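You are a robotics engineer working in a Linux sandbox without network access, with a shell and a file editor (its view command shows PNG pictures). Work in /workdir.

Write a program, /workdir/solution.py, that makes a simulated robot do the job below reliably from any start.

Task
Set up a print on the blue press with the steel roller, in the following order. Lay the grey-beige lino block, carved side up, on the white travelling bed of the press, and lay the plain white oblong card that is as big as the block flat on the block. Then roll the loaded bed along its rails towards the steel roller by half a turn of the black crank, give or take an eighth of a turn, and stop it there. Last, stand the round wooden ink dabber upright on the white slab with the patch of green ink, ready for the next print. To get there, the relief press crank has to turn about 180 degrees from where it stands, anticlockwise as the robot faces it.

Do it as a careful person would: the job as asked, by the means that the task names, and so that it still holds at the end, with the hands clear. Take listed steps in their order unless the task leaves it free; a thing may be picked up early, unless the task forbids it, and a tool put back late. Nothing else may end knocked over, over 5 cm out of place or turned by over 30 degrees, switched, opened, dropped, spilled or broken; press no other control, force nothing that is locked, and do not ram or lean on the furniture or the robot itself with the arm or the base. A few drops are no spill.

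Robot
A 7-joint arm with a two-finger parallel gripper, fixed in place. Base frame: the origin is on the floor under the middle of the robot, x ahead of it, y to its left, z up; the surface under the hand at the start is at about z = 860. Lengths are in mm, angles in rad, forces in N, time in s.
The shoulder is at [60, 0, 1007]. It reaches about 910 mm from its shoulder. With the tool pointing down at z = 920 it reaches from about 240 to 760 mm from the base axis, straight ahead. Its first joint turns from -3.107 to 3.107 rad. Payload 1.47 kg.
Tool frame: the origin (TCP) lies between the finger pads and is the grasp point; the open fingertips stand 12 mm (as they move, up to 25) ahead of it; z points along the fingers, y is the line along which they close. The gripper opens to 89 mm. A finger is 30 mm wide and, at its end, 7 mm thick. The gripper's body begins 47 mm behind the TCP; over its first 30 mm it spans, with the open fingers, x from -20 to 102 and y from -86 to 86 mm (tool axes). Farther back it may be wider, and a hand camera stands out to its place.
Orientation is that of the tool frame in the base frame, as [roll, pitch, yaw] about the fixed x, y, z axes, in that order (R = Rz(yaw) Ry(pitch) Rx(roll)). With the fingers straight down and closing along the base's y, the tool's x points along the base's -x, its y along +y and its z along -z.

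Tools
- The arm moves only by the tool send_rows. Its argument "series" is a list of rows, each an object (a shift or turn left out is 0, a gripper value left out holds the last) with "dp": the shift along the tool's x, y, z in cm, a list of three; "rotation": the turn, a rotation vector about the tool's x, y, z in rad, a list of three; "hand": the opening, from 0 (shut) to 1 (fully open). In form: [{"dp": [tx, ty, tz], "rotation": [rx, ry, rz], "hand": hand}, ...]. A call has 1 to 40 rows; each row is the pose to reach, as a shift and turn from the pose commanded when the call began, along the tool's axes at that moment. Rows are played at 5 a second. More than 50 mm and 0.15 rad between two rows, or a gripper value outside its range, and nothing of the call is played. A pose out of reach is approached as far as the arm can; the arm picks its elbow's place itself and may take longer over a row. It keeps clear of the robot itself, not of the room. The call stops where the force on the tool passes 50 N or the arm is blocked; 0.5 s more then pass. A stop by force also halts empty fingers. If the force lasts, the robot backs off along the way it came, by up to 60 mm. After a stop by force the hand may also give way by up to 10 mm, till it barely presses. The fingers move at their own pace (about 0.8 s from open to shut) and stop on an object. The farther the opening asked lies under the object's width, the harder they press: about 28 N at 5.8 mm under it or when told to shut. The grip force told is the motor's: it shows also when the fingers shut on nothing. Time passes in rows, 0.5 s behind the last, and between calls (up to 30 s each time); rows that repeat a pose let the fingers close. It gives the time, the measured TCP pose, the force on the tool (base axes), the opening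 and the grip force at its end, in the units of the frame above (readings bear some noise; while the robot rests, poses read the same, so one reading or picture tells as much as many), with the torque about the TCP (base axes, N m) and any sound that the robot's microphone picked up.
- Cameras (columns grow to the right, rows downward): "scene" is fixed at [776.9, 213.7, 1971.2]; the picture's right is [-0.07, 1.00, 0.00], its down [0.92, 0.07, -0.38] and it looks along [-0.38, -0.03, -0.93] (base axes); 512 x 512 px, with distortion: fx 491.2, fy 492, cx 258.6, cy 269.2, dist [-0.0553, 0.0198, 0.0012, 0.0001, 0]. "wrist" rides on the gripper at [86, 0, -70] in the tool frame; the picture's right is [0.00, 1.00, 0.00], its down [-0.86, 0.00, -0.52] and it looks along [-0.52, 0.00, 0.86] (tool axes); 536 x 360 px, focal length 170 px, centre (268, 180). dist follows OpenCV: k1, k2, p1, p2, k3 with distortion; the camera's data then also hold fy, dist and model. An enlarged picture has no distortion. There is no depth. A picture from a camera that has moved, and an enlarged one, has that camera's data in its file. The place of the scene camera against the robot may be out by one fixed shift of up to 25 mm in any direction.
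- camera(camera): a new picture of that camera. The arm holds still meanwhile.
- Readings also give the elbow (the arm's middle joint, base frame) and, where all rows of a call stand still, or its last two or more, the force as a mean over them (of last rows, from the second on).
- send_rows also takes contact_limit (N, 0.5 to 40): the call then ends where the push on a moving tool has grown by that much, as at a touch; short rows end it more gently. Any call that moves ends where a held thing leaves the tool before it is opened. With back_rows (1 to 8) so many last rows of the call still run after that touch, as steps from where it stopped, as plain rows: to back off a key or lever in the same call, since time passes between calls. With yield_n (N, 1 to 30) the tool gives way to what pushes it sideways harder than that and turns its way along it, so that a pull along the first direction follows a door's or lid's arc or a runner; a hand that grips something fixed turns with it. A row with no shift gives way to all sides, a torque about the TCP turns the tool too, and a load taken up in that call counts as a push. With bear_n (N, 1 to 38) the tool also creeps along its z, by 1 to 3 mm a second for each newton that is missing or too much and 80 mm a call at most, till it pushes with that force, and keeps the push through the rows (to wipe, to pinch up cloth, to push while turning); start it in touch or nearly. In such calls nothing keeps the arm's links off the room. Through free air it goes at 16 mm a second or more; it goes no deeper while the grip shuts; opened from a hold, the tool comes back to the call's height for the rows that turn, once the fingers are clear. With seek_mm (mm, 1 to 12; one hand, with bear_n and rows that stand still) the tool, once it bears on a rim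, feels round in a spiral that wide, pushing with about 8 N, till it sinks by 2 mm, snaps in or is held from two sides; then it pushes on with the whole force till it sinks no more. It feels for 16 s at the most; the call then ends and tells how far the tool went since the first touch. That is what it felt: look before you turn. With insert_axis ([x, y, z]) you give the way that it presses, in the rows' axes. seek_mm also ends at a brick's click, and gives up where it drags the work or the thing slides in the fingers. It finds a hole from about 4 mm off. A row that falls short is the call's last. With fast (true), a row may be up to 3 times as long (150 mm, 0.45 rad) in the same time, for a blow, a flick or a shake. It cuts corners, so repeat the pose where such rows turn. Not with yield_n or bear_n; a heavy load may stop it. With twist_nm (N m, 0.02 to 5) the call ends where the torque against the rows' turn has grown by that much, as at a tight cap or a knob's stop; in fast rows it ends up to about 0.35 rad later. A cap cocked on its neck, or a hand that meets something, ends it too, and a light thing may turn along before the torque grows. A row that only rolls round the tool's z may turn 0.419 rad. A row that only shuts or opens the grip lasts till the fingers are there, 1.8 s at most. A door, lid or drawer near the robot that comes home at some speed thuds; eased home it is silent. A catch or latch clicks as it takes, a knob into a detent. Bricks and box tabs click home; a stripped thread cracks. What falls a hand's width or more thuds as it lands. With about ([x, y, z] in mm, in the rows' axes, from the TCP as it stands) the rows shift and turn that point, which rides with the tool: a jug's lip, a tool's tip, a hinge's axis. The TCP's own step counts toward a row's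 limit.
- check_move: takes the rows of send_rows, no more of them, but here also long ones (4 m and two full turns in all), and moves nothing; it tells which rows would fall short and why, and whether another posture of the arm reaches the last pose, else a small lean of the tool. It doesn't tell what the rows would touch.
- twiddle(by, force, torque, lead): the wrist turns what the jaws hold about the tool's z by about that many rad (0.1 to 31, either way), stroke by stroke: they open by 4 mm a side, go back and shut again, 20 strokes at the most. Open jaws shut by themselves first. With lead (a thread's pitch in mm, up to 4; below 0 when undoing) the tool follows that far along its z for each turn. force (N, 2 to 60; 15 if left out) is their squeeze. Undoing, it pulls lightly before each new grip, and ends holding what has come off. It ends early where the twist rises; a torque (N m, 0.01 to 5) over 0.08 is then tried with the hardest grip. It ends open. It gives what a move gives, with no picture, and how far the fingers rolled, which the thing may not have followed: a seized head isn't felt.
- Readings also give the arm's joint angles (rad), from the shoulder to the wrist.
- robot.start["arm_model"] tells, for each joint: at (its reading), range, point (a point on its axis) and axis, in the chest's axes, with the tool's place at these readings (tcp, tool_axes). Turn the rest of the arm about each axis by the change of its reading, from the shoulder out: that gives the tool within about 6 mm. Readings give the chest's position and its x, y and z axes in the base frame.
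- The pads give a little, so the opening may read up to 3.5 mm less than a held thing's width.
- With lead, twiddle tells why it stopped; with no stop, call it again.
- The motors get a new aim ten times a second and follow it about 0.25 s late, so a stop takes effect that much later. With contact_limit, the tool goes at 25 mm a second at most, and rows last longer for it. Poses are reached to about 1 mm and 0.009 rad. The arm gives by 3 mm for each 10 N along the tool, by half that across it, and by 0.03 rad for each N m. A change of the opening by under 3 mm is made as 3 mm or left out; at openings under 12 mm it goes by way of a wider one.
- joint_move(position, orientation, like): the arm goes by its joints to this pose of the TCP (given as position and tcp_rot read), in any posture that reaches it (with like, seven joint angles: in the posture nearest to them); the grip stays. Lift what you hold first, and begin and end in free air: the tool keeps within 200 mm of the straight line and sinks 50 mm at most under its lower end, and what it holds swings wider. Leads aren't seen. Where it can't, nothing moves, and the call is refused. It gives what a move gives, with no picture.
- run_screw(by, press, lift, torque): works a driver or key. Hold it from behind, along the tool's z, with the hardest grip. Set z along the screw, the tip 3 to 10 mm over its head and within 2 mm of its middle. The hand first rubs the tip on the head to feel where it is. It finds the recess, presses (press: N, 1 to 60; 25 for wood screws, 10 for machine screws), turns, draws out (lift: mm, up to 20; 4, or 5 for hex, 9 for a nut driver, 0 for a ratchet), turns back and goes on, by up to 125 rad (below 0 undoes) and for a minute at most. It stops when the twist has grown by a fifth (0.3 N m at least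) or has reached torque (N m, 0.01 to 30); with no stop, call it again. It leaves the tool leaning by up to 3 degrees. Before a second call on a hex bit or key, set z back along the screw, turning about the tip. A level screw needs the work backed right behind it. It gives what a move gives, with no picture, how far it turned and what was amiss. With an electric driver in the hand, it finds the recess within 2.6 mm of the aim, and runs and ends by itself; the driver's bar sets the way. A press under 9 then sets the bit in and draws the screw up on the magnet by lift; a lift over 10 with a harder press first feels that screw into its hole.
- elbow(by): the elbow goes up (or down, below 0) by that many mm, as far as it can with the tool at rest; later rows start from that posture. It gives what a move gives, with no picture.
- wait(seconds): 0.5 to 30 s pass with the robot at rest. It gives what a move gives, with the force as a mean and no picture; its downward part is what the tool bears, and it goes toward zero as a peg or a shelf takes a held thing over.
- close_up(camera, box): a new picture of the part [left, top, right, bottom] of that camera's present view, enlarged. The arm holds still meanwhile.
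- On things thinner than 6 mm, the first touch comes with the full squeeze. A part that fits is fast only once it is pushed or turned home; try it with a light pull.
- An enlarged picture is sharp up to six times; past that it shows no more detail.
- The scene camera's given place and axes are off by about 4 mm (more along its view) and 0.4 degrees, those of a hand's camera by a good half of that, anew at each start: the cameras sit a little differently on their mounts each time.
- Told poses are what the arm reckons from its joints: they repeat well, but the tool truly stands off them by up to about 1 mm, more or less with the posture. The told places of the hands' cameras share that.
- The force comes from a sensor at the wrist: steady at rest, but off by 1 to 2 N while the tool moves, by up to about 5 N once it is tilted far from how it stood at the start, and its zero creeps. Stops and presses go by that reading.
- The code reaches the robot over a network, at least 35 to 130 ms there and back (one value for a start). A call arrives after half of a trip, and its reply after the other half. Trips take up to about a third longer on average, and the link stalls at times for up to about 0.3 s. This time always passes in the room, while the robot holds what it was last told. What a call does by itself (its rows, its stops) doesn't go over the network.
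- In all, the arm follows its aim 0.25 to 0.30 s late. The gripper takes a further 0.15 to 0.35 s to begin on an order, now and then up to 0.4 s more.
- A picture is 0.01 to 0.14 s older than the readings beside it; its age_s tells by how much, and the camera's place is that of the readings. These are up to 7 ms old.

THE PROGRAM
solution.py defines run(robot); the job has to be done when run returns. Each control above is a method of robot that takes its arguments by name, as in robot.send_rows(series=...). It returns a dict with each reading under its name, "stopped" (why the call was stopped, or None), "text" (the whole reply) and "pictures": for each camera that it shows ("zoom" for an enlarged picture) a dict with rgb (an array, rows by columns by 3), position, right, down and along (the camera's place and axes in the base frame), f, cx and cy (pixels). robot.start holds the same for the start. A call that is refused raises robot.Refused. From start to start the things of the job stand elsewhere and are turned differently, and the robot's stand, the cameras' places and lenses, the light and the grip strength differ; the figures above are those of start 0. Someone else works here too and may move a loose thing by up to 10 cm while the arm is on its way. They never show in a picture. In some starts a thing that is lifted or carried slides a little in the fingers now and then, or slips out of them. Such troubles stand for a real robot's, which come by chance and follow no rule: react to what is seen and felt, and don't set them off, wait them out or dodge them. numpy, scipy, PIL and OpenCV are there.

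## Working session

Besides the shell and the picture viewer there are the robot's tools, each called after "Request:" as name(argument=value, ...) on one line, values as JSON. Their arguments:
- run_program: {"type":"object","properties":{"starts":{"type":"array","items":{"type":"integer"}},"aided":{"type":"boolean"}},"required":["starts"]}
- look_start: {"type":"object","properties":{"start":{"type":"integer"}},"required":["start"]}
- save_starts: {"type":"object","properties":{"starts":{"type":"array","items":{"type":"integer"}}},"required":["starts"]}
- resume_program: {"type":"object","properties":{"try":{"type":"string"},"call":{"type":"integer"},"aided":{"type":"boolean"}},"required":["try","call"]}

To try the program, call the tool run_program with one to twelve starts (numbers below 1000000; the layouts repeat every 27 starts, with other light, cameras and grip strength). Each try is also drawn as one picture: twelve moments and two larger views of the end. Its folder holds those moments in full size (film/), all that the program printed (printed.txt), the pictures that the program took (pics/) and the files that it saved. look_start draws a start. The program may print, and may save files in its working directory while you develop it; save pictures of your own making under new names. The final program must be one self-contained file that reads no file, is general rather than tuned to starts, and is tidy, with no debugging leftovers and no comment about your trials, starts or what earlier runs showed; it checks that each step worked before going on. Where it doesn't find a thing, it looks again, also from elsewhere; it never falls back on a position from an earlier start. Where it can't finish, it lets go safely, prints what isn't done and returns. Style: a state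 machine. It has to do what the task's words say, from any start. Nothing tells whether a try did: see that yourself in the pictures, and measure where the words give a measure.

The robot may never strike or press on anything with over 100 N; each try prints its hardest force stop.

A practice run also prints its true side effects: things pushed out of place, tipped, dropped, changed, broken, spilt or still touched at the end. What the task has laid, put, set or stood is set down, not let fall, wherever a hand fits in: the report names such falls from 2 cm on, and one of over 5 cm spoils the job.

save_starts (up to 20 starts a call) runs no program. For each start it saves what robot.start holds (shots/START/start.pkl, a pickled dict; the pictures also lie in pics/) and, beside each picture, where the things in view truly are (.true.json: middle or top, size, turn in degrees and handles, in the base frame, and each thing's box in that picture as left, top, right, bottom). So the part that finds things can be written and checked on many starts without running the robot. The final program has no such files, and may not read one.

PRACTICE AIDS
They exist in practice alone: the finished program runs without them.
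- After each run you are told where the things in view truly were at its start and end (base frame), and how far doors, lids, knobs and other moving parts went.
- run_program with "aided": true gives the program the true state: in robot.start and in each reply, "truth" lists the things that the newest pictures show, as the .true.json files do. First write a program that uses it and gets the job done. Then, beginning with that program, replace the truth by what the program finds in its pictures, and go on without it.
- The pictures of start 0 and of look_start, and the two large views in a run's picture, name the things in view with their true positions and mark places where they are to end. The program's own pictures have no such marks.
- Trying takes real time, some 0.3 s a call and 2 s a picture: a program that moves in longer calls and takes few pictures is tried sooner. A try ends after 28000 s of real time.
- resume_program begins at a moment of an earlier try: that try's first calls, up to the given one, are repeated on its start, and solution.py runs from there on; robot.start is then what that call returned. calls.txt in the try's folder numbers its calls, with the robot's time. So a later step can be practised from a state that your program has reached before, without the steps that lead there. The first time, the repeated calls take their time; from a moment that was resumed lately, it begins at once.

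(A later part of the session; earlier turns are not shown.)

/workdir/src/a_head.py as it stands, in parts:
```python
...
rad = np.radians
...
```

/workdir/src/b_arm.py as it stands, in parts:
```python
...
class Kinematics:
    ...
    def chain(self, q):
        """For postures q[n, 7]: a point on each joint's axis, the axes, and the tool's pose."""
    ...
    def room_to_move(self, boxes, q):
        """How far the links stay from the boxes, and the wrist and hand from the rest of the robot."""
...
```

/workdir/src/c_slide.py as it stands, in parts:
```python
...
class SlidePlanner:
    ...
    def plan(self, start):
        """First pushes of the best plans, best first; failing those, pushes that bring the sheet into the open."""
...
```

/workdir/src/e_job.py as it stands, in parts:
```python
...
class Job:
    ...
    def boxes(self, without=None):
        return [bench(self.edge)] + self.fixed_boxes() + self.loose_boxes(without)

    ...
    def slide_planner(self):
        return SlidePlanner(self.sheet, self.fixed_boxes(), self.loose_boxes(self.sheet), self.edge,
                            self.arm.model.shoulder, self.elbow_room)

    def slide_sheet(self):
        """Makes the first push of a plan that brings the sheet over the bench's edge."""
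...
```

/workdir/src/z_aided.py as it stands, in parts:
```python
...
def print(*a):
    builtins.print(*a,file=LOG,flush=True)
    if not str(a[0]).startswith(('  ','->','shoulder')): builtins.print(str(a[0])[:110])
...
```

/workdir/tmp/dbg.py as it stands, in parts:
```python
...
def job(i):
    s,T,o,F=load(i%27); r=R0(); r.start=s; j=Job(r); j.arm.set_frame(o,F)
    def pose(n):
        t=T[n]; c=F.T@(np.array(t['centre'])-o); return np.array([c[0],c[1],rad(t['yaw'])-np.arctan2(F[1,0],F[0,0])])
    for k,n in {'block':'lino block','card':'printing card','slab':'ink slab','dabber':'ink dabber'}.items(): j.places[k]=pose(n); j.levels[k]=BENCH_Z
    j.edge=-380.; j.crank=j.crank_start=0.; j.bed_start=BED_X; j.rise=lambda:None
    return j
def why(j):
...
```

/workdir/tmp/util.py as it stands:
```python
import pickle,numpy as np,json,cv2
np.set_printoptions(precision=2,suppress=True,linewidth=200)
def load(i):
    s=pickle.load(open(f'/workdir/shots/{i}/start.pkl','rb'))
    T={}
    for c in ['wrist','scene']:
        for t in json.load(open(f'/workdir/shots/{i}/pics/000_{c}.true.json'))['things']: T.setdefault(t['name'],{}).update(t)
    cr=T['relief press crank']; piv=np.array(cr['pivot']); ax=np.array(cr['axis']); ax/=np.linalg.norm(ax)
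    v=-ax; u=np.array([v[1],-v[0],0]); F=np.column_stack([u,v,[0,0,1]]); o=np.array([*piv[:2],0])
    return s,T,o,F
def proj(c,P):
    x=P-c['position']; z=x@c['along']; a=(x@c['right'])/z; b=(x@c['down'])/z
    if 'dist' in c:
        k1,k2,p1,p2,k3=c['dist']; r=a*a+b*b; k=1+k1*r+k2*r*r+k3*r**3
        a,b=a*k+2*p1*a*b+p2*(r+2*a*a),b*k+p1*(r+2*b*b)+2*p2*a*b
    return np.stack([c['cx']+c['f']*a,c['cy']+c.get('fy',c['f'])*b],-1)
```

```bash
cd /workdir; grep -h -i "refus" runs/01[5-7]*/calls.txt | cut -c1-420 | head -12; grep -c . runs/017_start45/calls.txt; sed -n 14,22p runs/017_start45/calls.txt | cut -c1-300; echo; cut -c1-200 runs/017_start40/log.txt | head -30
```

```text
54
14 14.9 s camera
15 16.6 s send_rows
16 19.1 s joint_move
17 21.3 s joint_move
18 21.5 s check_move
19 24.2 s send_rows
20 24.4 s camera
21 25.9 s send_rows
22 28.2 s send_rows

shoulder [-167.6 -627.2 1006.9]
  see block [  16.3 -201.5] -62.0 z [860.0, 866.0] tilt 0 
  see card [-130.1 -289.9] 1.0 z [860.0, 861.0] tilt 0 
  see slab [ 193.7 -333.8] 4.0 z [860.0, 868.0] tilt 0 
  see dabber [-306.9 -285.7] 14.0 z [860.0, 955.0] tilt 0 
  see block [  16.3 -201.5] -62.0 z [860.0, 866.0] tilt 0 off [0. 0.] 0.0
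-> slide_sheet (step 0, t=15) 
   approach None/20 q [ 0.4 -0.4 -0.1  2.   0.1  1.3 -0.5] 
   approach None/20 q [ 0.4 -0.4 -0.1  2.   0.1  1.3 -0.5] 
   approach None/20 q [ 0.4 -0.4 -0.1  2.   0.1  1.3 -0.5] 
   approach 15/20 q [ 0.5 -0.8 -0.   2.5 -0.7  0.9  1. ] 
  see block [  16.3 -201.5] -62.0 z [860.0, 866.0] tilt 0 off [0. 0.] 0.0
   move t=28 [  68.2 -188.2  887.3] err [-0.5  0.2  4.1] f [0.4 0.3 1. ] gap 35.5 stopped in row 10: the force on the tool changed by as much  
  see block [  -1.4 -207.9] -68.0 z [860.0, 866.0] tilt 0 off [0.4 2.1] -0.3
-> slide_sheet (step 0, t=40) 
   approach None/20 q [ 0.4 -0.5 -0.1  2.   0.1  1.3 -0.5] 
   approach None/20 q [ 0.4 -0.5 -0.1  2.   0.1  1.3 -0.5] 
   approach None/20 q [ 0.4 -0.5 -0.1  2.   0.1  1.3 -0.5] 
   approach None/20 q [ 0.4 -0.5 -0.1  2.   0.1  1.3 -0.5] 
   approach None/20 q [ 0.4 -0.5 -0.1  2.   0.1  1.3 -0.5] 
   approach None/20 q [ 0.4 -0.5 -0.1  2.   0.1  1.3 -0.5] 
slide_sheet: no push brings the block to the edge
   grip (np.float64(89.0),) 88.8 0.0 
  see block [  -1.4 -207.9] -68.0 z [860.0, 866.0] tilt 0 off [0. 0.] 0.0
-> slide_sheet (step 0, t=47) 
   approach None/20 q [ 0.4 -0.5 -0.1  2.   0.1  1.4 -0.5] 
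   approach None/20 q [ 0.4 -0.5 -0.1  2.   0.1  1.4 -0.5] 
   approach None/20 q [ 0.4 -0.5 -0.1  2.   0.1  1.4 -0.5] 
   approach None/20 q [ 0.4 -0.5 -0.1  2.   0.1  1.4 -0.5] 
   approach None/20 q [ 0.4 -0.5 -0.1  2.   0.1  1.4 -0.5] 
```

```bash
cd /workdir; cut -c1-190 runs/017_start46/log.txt | head -36; ls runs/017_start46 runs/017_start46/film; cat tmp/mont.py
```

```text
shoulder [-366.9 -727.5 1007. ]
  see block [  26.9 -248.9] 24.0 z [860.0, 866.0] tilt 0 
  see card [-129.4 -290.6] 1.0 z [860.0, 861.0] tilt 0 
  see slab [ 217.8 -212.1] -1.0 z [860.0, 868.0] tilt 0 
  see dabber [-301.2 -178.2] -54.0 z [860.0, 955.0] tilt 0 
  see block [  26.9 -248.9] 24.0 z [860.0, 866.0] tilt 0 off [0. 0.] 0.0
-> slide_sheet (step 0, t=17) 
   approach 8/20 q [-0.1  0.4  0.   1.2  0.6  1.4  1.8] 
  see block [  26.9 -248.9] 24.0 z [860.0, 866.0] tilt 0 off [0. 0.] 0.0
   move t=30 [   4.2 -196.9  888.6] err [ 0.4 -0.1  4.5] f [-0.8 -1.6  1. ] gap 35.6 stopped in row 9: the force on the tool changed by as much a 
  see block [  77.8 -364.9] 24.0 z [860.0, 866.0] tilt 0 off [-0.8  0.1] -0.0
-> lay_sheet (step 0, t=44) 
   approach 12/16 q [-0.6  0.2  0.1  1.5  0.8  1.6 -0.2] 
  see block [  77.8 -364.9] 24.0 z [860.0, 866.0] tilt 0 off [0. 0.] 0.0
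   grip (0.0,) 5.6 26.7 
   move t=63 [-192.8 -233.4 1019.1] err [   0.2 -215.9  -19.2] f [-1.7 -1.9 -0.5] gap 0.0 stopped in row 22: the held thing left the tool; the command 
lay_sheet: stopped in row 22: the held thing left the tool; the commanded pose is now the measured one
   grip (44.0,) 43.6 0.1 
  see block [-167.6 -198.7] -4.0 z [860.0, 867.0] tilt 1 
-> slide_sheet (step 0, t=73) 
   approach 4/20 q [0.3 0.4 0.1 1.  0.3 1.8 1.3] 
  see block [-167.6 -198.7] -4.0 z [860.0, 867.0] tilt 1 off [0. 0.] 0.0
   move t=86 [-243.8 -183.3  888.2] err [0.8 0.3 4.8] f [ 0.7 -0.5  0.7] gap 36.0 stopped in row 8: the force on the tool changed by as much a 
  see block [  21.2 -295.6] -46.0 z [860.0, 867.0] tilt 1 off [-6.1 -5.9] 0.0
-> slide_sheet (step 0, t=104) 
   approach 17/20 q [ 0.1  0.2  0.1  1.2 -0.   1.7  0.2] 
  see block [  21.2 -295.6] -46.0 z [860.0, 867.0] tilt 1 off [0. 0.] 0.0
   move t=115 [ -40.7 -245.9  884.4] err [-0.2  0.1  5. ] f [-0.4 -0.3  0.7] gap 0.0 stopped in row 9: the force on the tool changed by as much a 
  see block [ 122.3 -318.9] 3.0 z [860.0, 867.0] tilt 1 off [ 2.9 44.3] 26.1
-> slide_sheet (step 0, t=127) 
   approach 6/20 q [-0.2  0.6  0.1  0.8  0.2  1.5 -0.9] 
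  see block [ 122.3 -318.9] 3.0 z [860.0, 867.0] tilt 1 off [0. 0.] 0.0
   move t=138 [ 106.2 -256.5  888. ] err [0.1 0.6 4.6] f [-1.2 -1.   0.8] gap 36.3 stopped in row 9: the force on the tool changed by as much a 
  see block [ 132.2 -365.6] 16.0 z [860.0, 866.0] tilt 0 off [ 2.  -0.6] -0.4
-> lay_sheet (step 0, t=150) 
   approach 14/16 q [-0.6  0.3  0.   1.4  0.9  1.5 -0.1] 
runs/017_start46:
calls.txt
film
film.png
log.txt
pics
printed.txt
solution.py
views.pkl

runs/017_start46/film:
00_0s.png
01_12s.png
02_31s.png
03_51s.png
04_69s.png
05_87s.png
06_102s.png
07_124s.png
08_147s.png
09_181s.png
10_212s.png
11_244s.png
import sys,cv2,numpy as np
out,cols,sc=sys.argv[1],int(sys.argv[2]),float(sys.argv[3])
ims=[]
for f in sys.argv[4:]:
    im=cv2.imread(f); im=cv2.resize(im,None,fx=sc,fy=sc,interpolation=cv2.INTER_CUBIC if sc>1 else cv2.INTER_AREA)
    cv2.putText(im,f.split('/')[-1][:-4],(3,14),0,0.5,(0,0,255),1); ims.append(im)
h=max(i.shape[0] for i in ims); w=max(i.shape[1] for i in ims)
rows=-(-len(ims)//cols); M=np.zeros((rows*h,cols*w,3),np.uint8)
for n,im in enumerate(ims): M[n//cols*h:n//cols*h+im.shape[0],n%cols*w:n%cols*w+im.shape[1]]=im
cv2.imwrite(out,M)
```

```bash
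cd /workdir; cat > tmp/vm.py <<'EOF'
import sys,pickle,cv2,numpy as np
# vm.py out cols scale run:idx,idx ...
out,cols,sc=sys.argv[1],int(sys.argv[2]),float(sys.argv[3]); ims=[]
for a in sys.argv[4:]:
    r,_,ix=a.partition(':'); V=pickle.load(open(f'/workdir/runs/{r}/views.pkl','rb'))
    for i in (map(int,ix.split(',')) if ix else range(len(V))):
        im=cv2.resize(np.ascontiguousarray(V[i]['pic']['rgb'][...,::-1]),None,fx=sc,fy=sc,interpolation=cv2.INTER_AREA if sc<1 else cv2.INTER_CUBIC)
        cv2.putText(im,f'{r[-3:]}:{i}',(3,14),0,0.5,(0,0,255),1); ims.append(im)
h=max(i.shape[0] for i in ims); w=max(i.shape[1] for i in ims)
M=np.zeros((-(-len(ims)//cols)*h,cols*w,3),np.uint8)
for n,im in enumerate(ims): M[n//cols*h:n//cols*h+im.shape[0],n%cols*w:n%cols*w+im.shape[1]]=im
cv2.imwrite(out,M)
EOF
python tmp/vm.py tmp/a.png 4 0.75 017_start29; python - <<'EOF'
import pickle
V=pickle.load(open('/workdir/runs/017_start29/views.pkl','rb'))
print(len(V), {k:(v if k!='rgb' else v.shape) for k,v in V[0]['pic'].items()})
for k,v in V[0]['truth'].items(): print(k,v)
EOF
```

```text
21 {'position': array([ 623.5,  344.9, 1224. ]), 'right': array([ 0.7093, -0.7049, -0.0035]), 'down': array([-0.7048, -0.7093,  0.0175]), 'along': array([-0.0147, -0.0099, -0.9999]), 'f': 170.0, 'cx': 268.0, 'cy': 180.0, 'age_s': 0.026, 'rgb': (360, 536, 3)}
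lino block {'name': 'lino block', 'centre': [638.0, 38.0, 863.0], 'size': [120.0, 90.0, 6.0], 'yaw': 39.0, 'tilt': 0, 'foot_top_z': [860.0, 866.0]}
relief press bed top {'name': 'relief press bed top', 'top': [684.0, 405.0, 946.0], 'size': [240.0, 180.0], 'yaw': -45.0}
printing card {'name': 'printing card', 'centre': [502.0, 177.0, 860.0], 'size': [120.0, 90.0, 1.0], 'yaw': -44.0, 'tilt': 0, 'foot_top_z': [860.0, 861.0]}
relief press crank {'name': 'relief press crank', 'centre': [793.0, 284.0, 984.0], 'handles': [[690.0, 181.0, 1065.0]], 'moves': 'turns', 'axis': [-0.71, -0.71, 0.0], 'pivot': [799.0, 290.0, 980.0], 'now': 0.0, 'shut_open': [0.0, 667.0]}
ink dabber {'name': 'ink dabber', 'centre': [432.0, 285.0, 907.0], 'size': [46.0, 46.0, 95.0], 'yaw': 158.0, 'tilt': 0, 'foot_top_z': [860.0, 955.0]}
ink slab {'name': 'ink slab', 'centre': [817.0, -178.0, 864.0], 'size': [130.0, 120.0, 8.0], 'yaw': 12.0, 'tilt': 0, 'foot_top_z': [860.0, 868.0]}
relief press bed {'name': 'relief press bed', 'centre': [684.0, 405.0, 940.0], 'moves': 'slides', 'axis': [0.71, -0.71, 0.0], 'now': 0.0, 'shut_open': [0.0, 326.0]}
```

View /workdir/tmp/a.png

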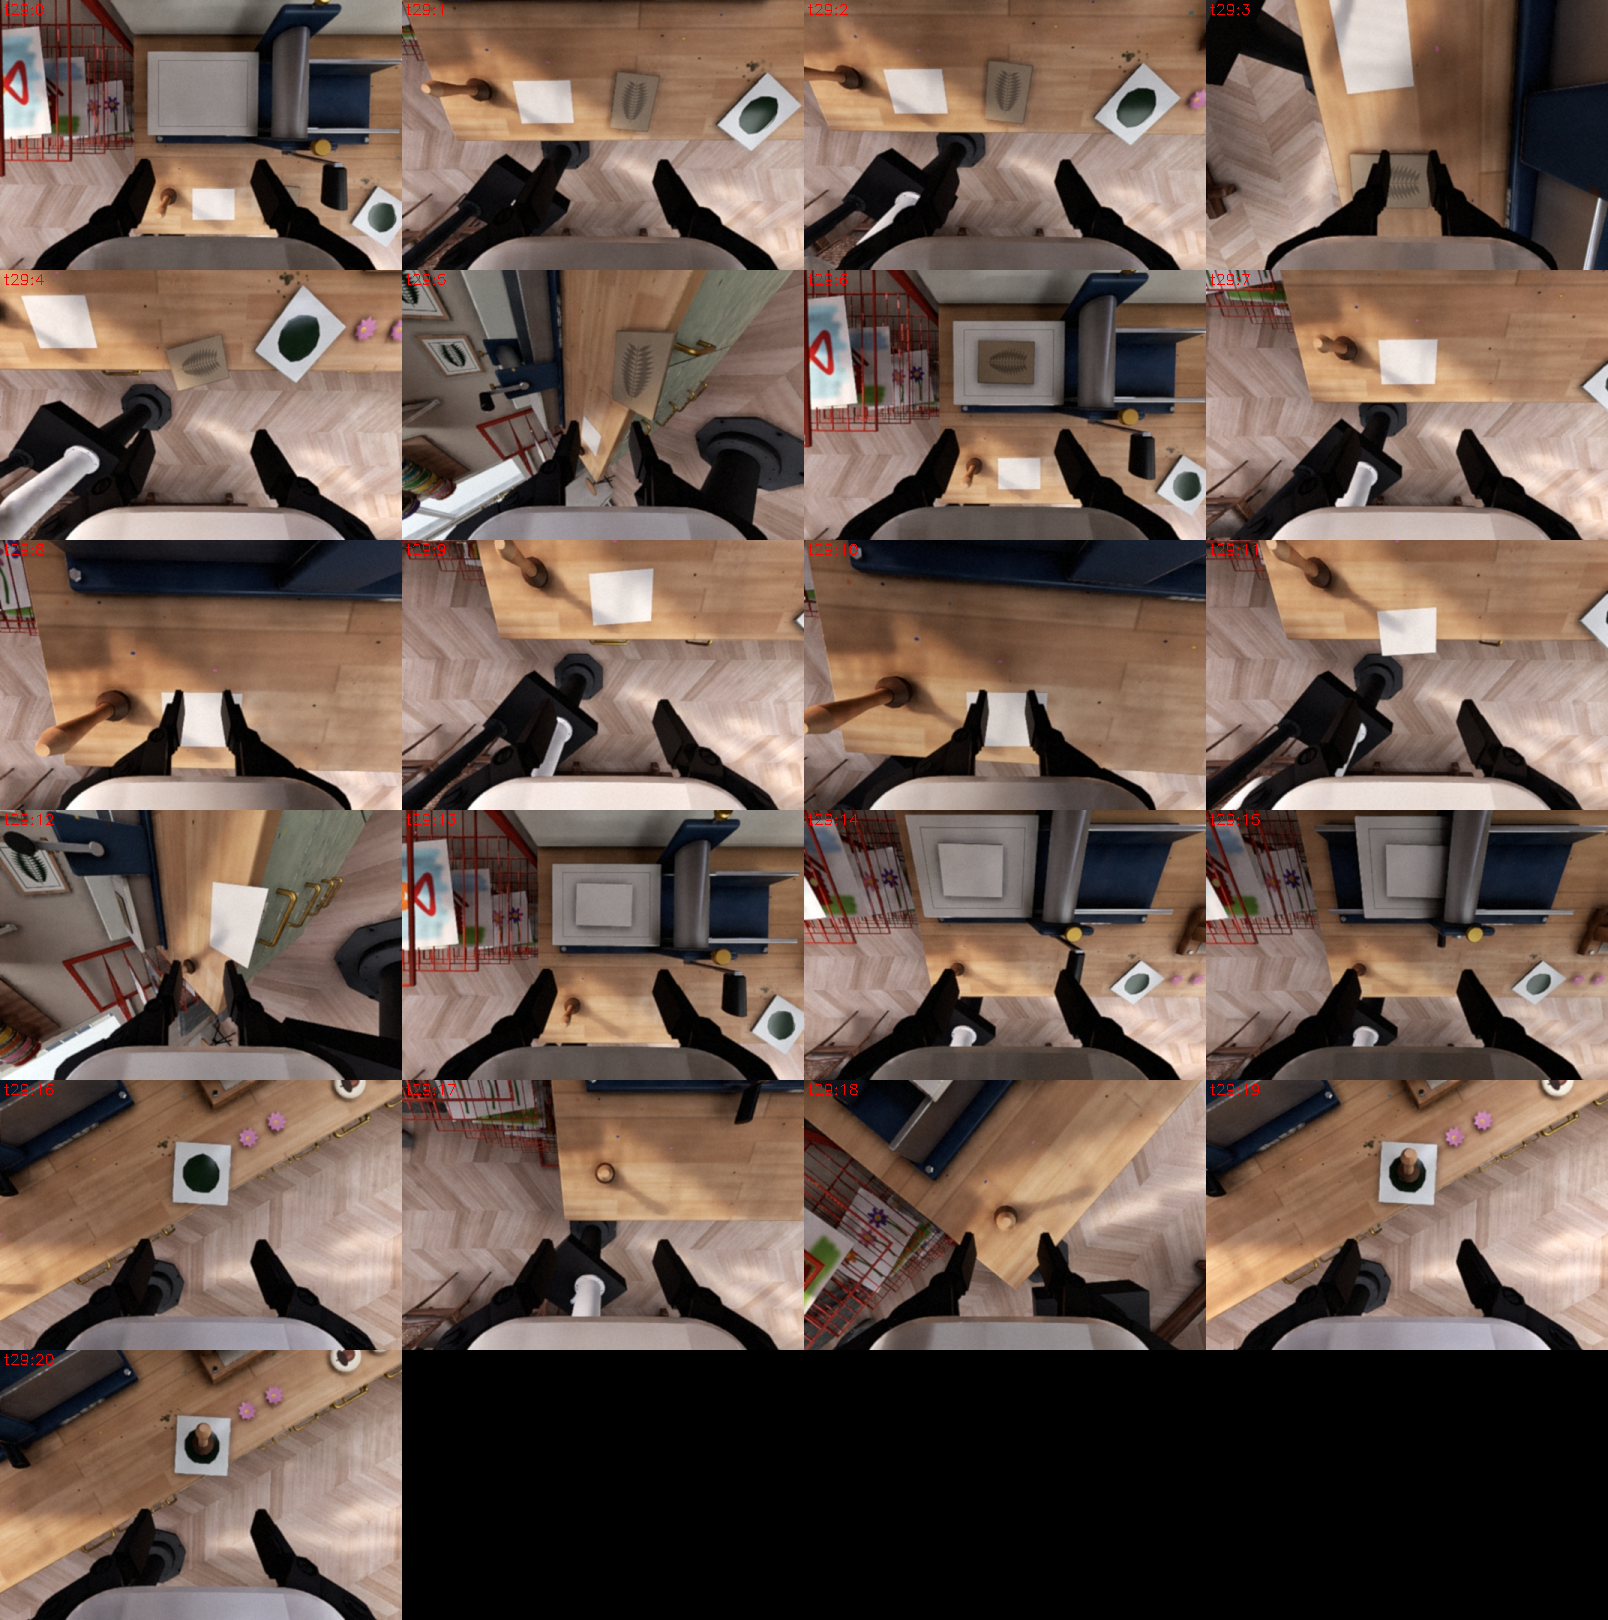

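```bash
cd /workdir; cat > tmp/t.py <<'EOF'
exec(open('/workdir/tmp/dbg.py').read())
j=job(40); j.places['block']=np.array([-1.4,-207.9,rad(-68)])
pl=j.slide_planner().plan(j.places['block']); print(len(pl)); print([(s,round(np.degrees(b*l)),round(l)) for s,b,l in pl[:25]])
why(j)
import io,contextlib
b=io.StringIO()
with contextlib.redirect_stdout(b):
    try: j.slide_sheet()
    except Trouble as e: print(e)
print('\n'.join([l for l in b.getvalue().split('\n') if l.startswith('costs') or 'miss' in l or ' inf' in l and not l.startswith('hand')][:14]))
print('\n'.join([l for l in b.getvalue().split('\n') if 'path 14' in l or 'path 15' in l][:14]))
m=j.arm.model; q=np.random.rand(3000,7); t=time.time(); m.chain(q); print(time.time()-t); t=time.time(); m.room_to_move(j.boxes(),q); print(time.time()-t)
EOF
python tmp/t.py | cut -c1-220
```

```text
39
[(0, 31, 80), (0, 23, 60), (3, 6, 20), (3, 0, 20), (0, 38, 100), (0, 15, 40), (3, -11, 20), (0, 8, 20), (3, -46, 80), (3, -29, 100), (0, 46, 120), (0, 53, 140), (3, -6, 20), (0, 61, 160), (3, 11, 40), (1, 6, 20), (1, 11,
costs [ inf  inf  inf  inf  inf  inf  inf  inf  inf  inf  inf  inf  inf  inf 1.75 1.85  inf  inf  inf  inf]
costs [ inf  inf  inf  inf  inf  inf  inf  inf  inf  inf  inf  inf  inf  inf 1.75 1.85  inf  inf  inf  inf]
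costs [ inf  inf  inf  inf  inf  inf  inf  inf 1.27 1.37 1.27 1.37  inf  inf 0.8  0.9   inf  inf  inf  inf]
costs [ inf  inf  inf  inf  inf  inf  inf  inf 0.41 0.51 0.4  0.5   inf  inf 0.6  0.7   inf  inf  inf  inf]
costs [ inf  inf  inf  inf  inf  inf  inf  inf  inf  inf  inf  inf  inf  inf 1.75 1.85  inf  inf  inf  inf]
costs [ inf  inf  inf  inf  inf  inf  inf  inf  inf  inf  inf  inf  inf  inf 1.75 1.85  inf  inf  inf  inf]
  path 14 box 14 [   0.  -144.5 1065. ] d -6.2 step 4 / 52 sphere 18 [ -35.5  -185.23 1066.04]
  path 15 box 14 [   0.  -144.5 1065. ] d -5.7 step 20 / 52 sphere 5 [ -35.5  -176.88  936.61]
  path 14 box 14 [   0.  -144.5 1065. ] d -6.2 step 4 / 53 sphere 18 [ -35.5  -185.23 1066.04]
  path 15 box 14 [   0.  -144.5 1065. ] d -5.7 step 20 / 53 sphere 5 [ -35.5  -176.88  936.61]
  path 14 box 14 [   0.  -144.5 1065. ] d -17.4 step 5 / 54 sphere 12 [  18.34 -188.14 1047.55]
  path 15 box 14 [   0.  -144.5 1065. ] d -17.1 step 19 / 54 sphere 5 [  18.34 -185.9   936.61]
  path 14 box 14 [   0.  -144.5 1065. ] d -8.0 step 3 / 52 sphere 9 [  23.21 -197.96 1084.53]
  path 15 box 14 [   0.  -144.5 1065. ] d -4.1 step 18 / 52 sphere 5 [  23.21 -197.96  936.61]
  path 14 box 14 [   0.  -144.5 1065. ] d -6.2 step 4 / 51 sphere 18 [ -35.5  -185.23 1066.04]
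  path 15 box 14 [   0.  -144.5 1065. ] d -5.7 step 20 / 51 sphere 5 [ -35.5  -176.88  936.61]
  path 14 box 14 [   0.  -144.5 1065. ] d -6.2 step 4 / 54 sphere 18 [ -35.5  -185.23 1066.04]
  path 15 box 14 [   0.  -144.5 1065. ] d -5.7 step 20 / 54 sphere 5 [ -35.5  -176.88  936.61]
0.005171537399291992
0.024363279342651367
```

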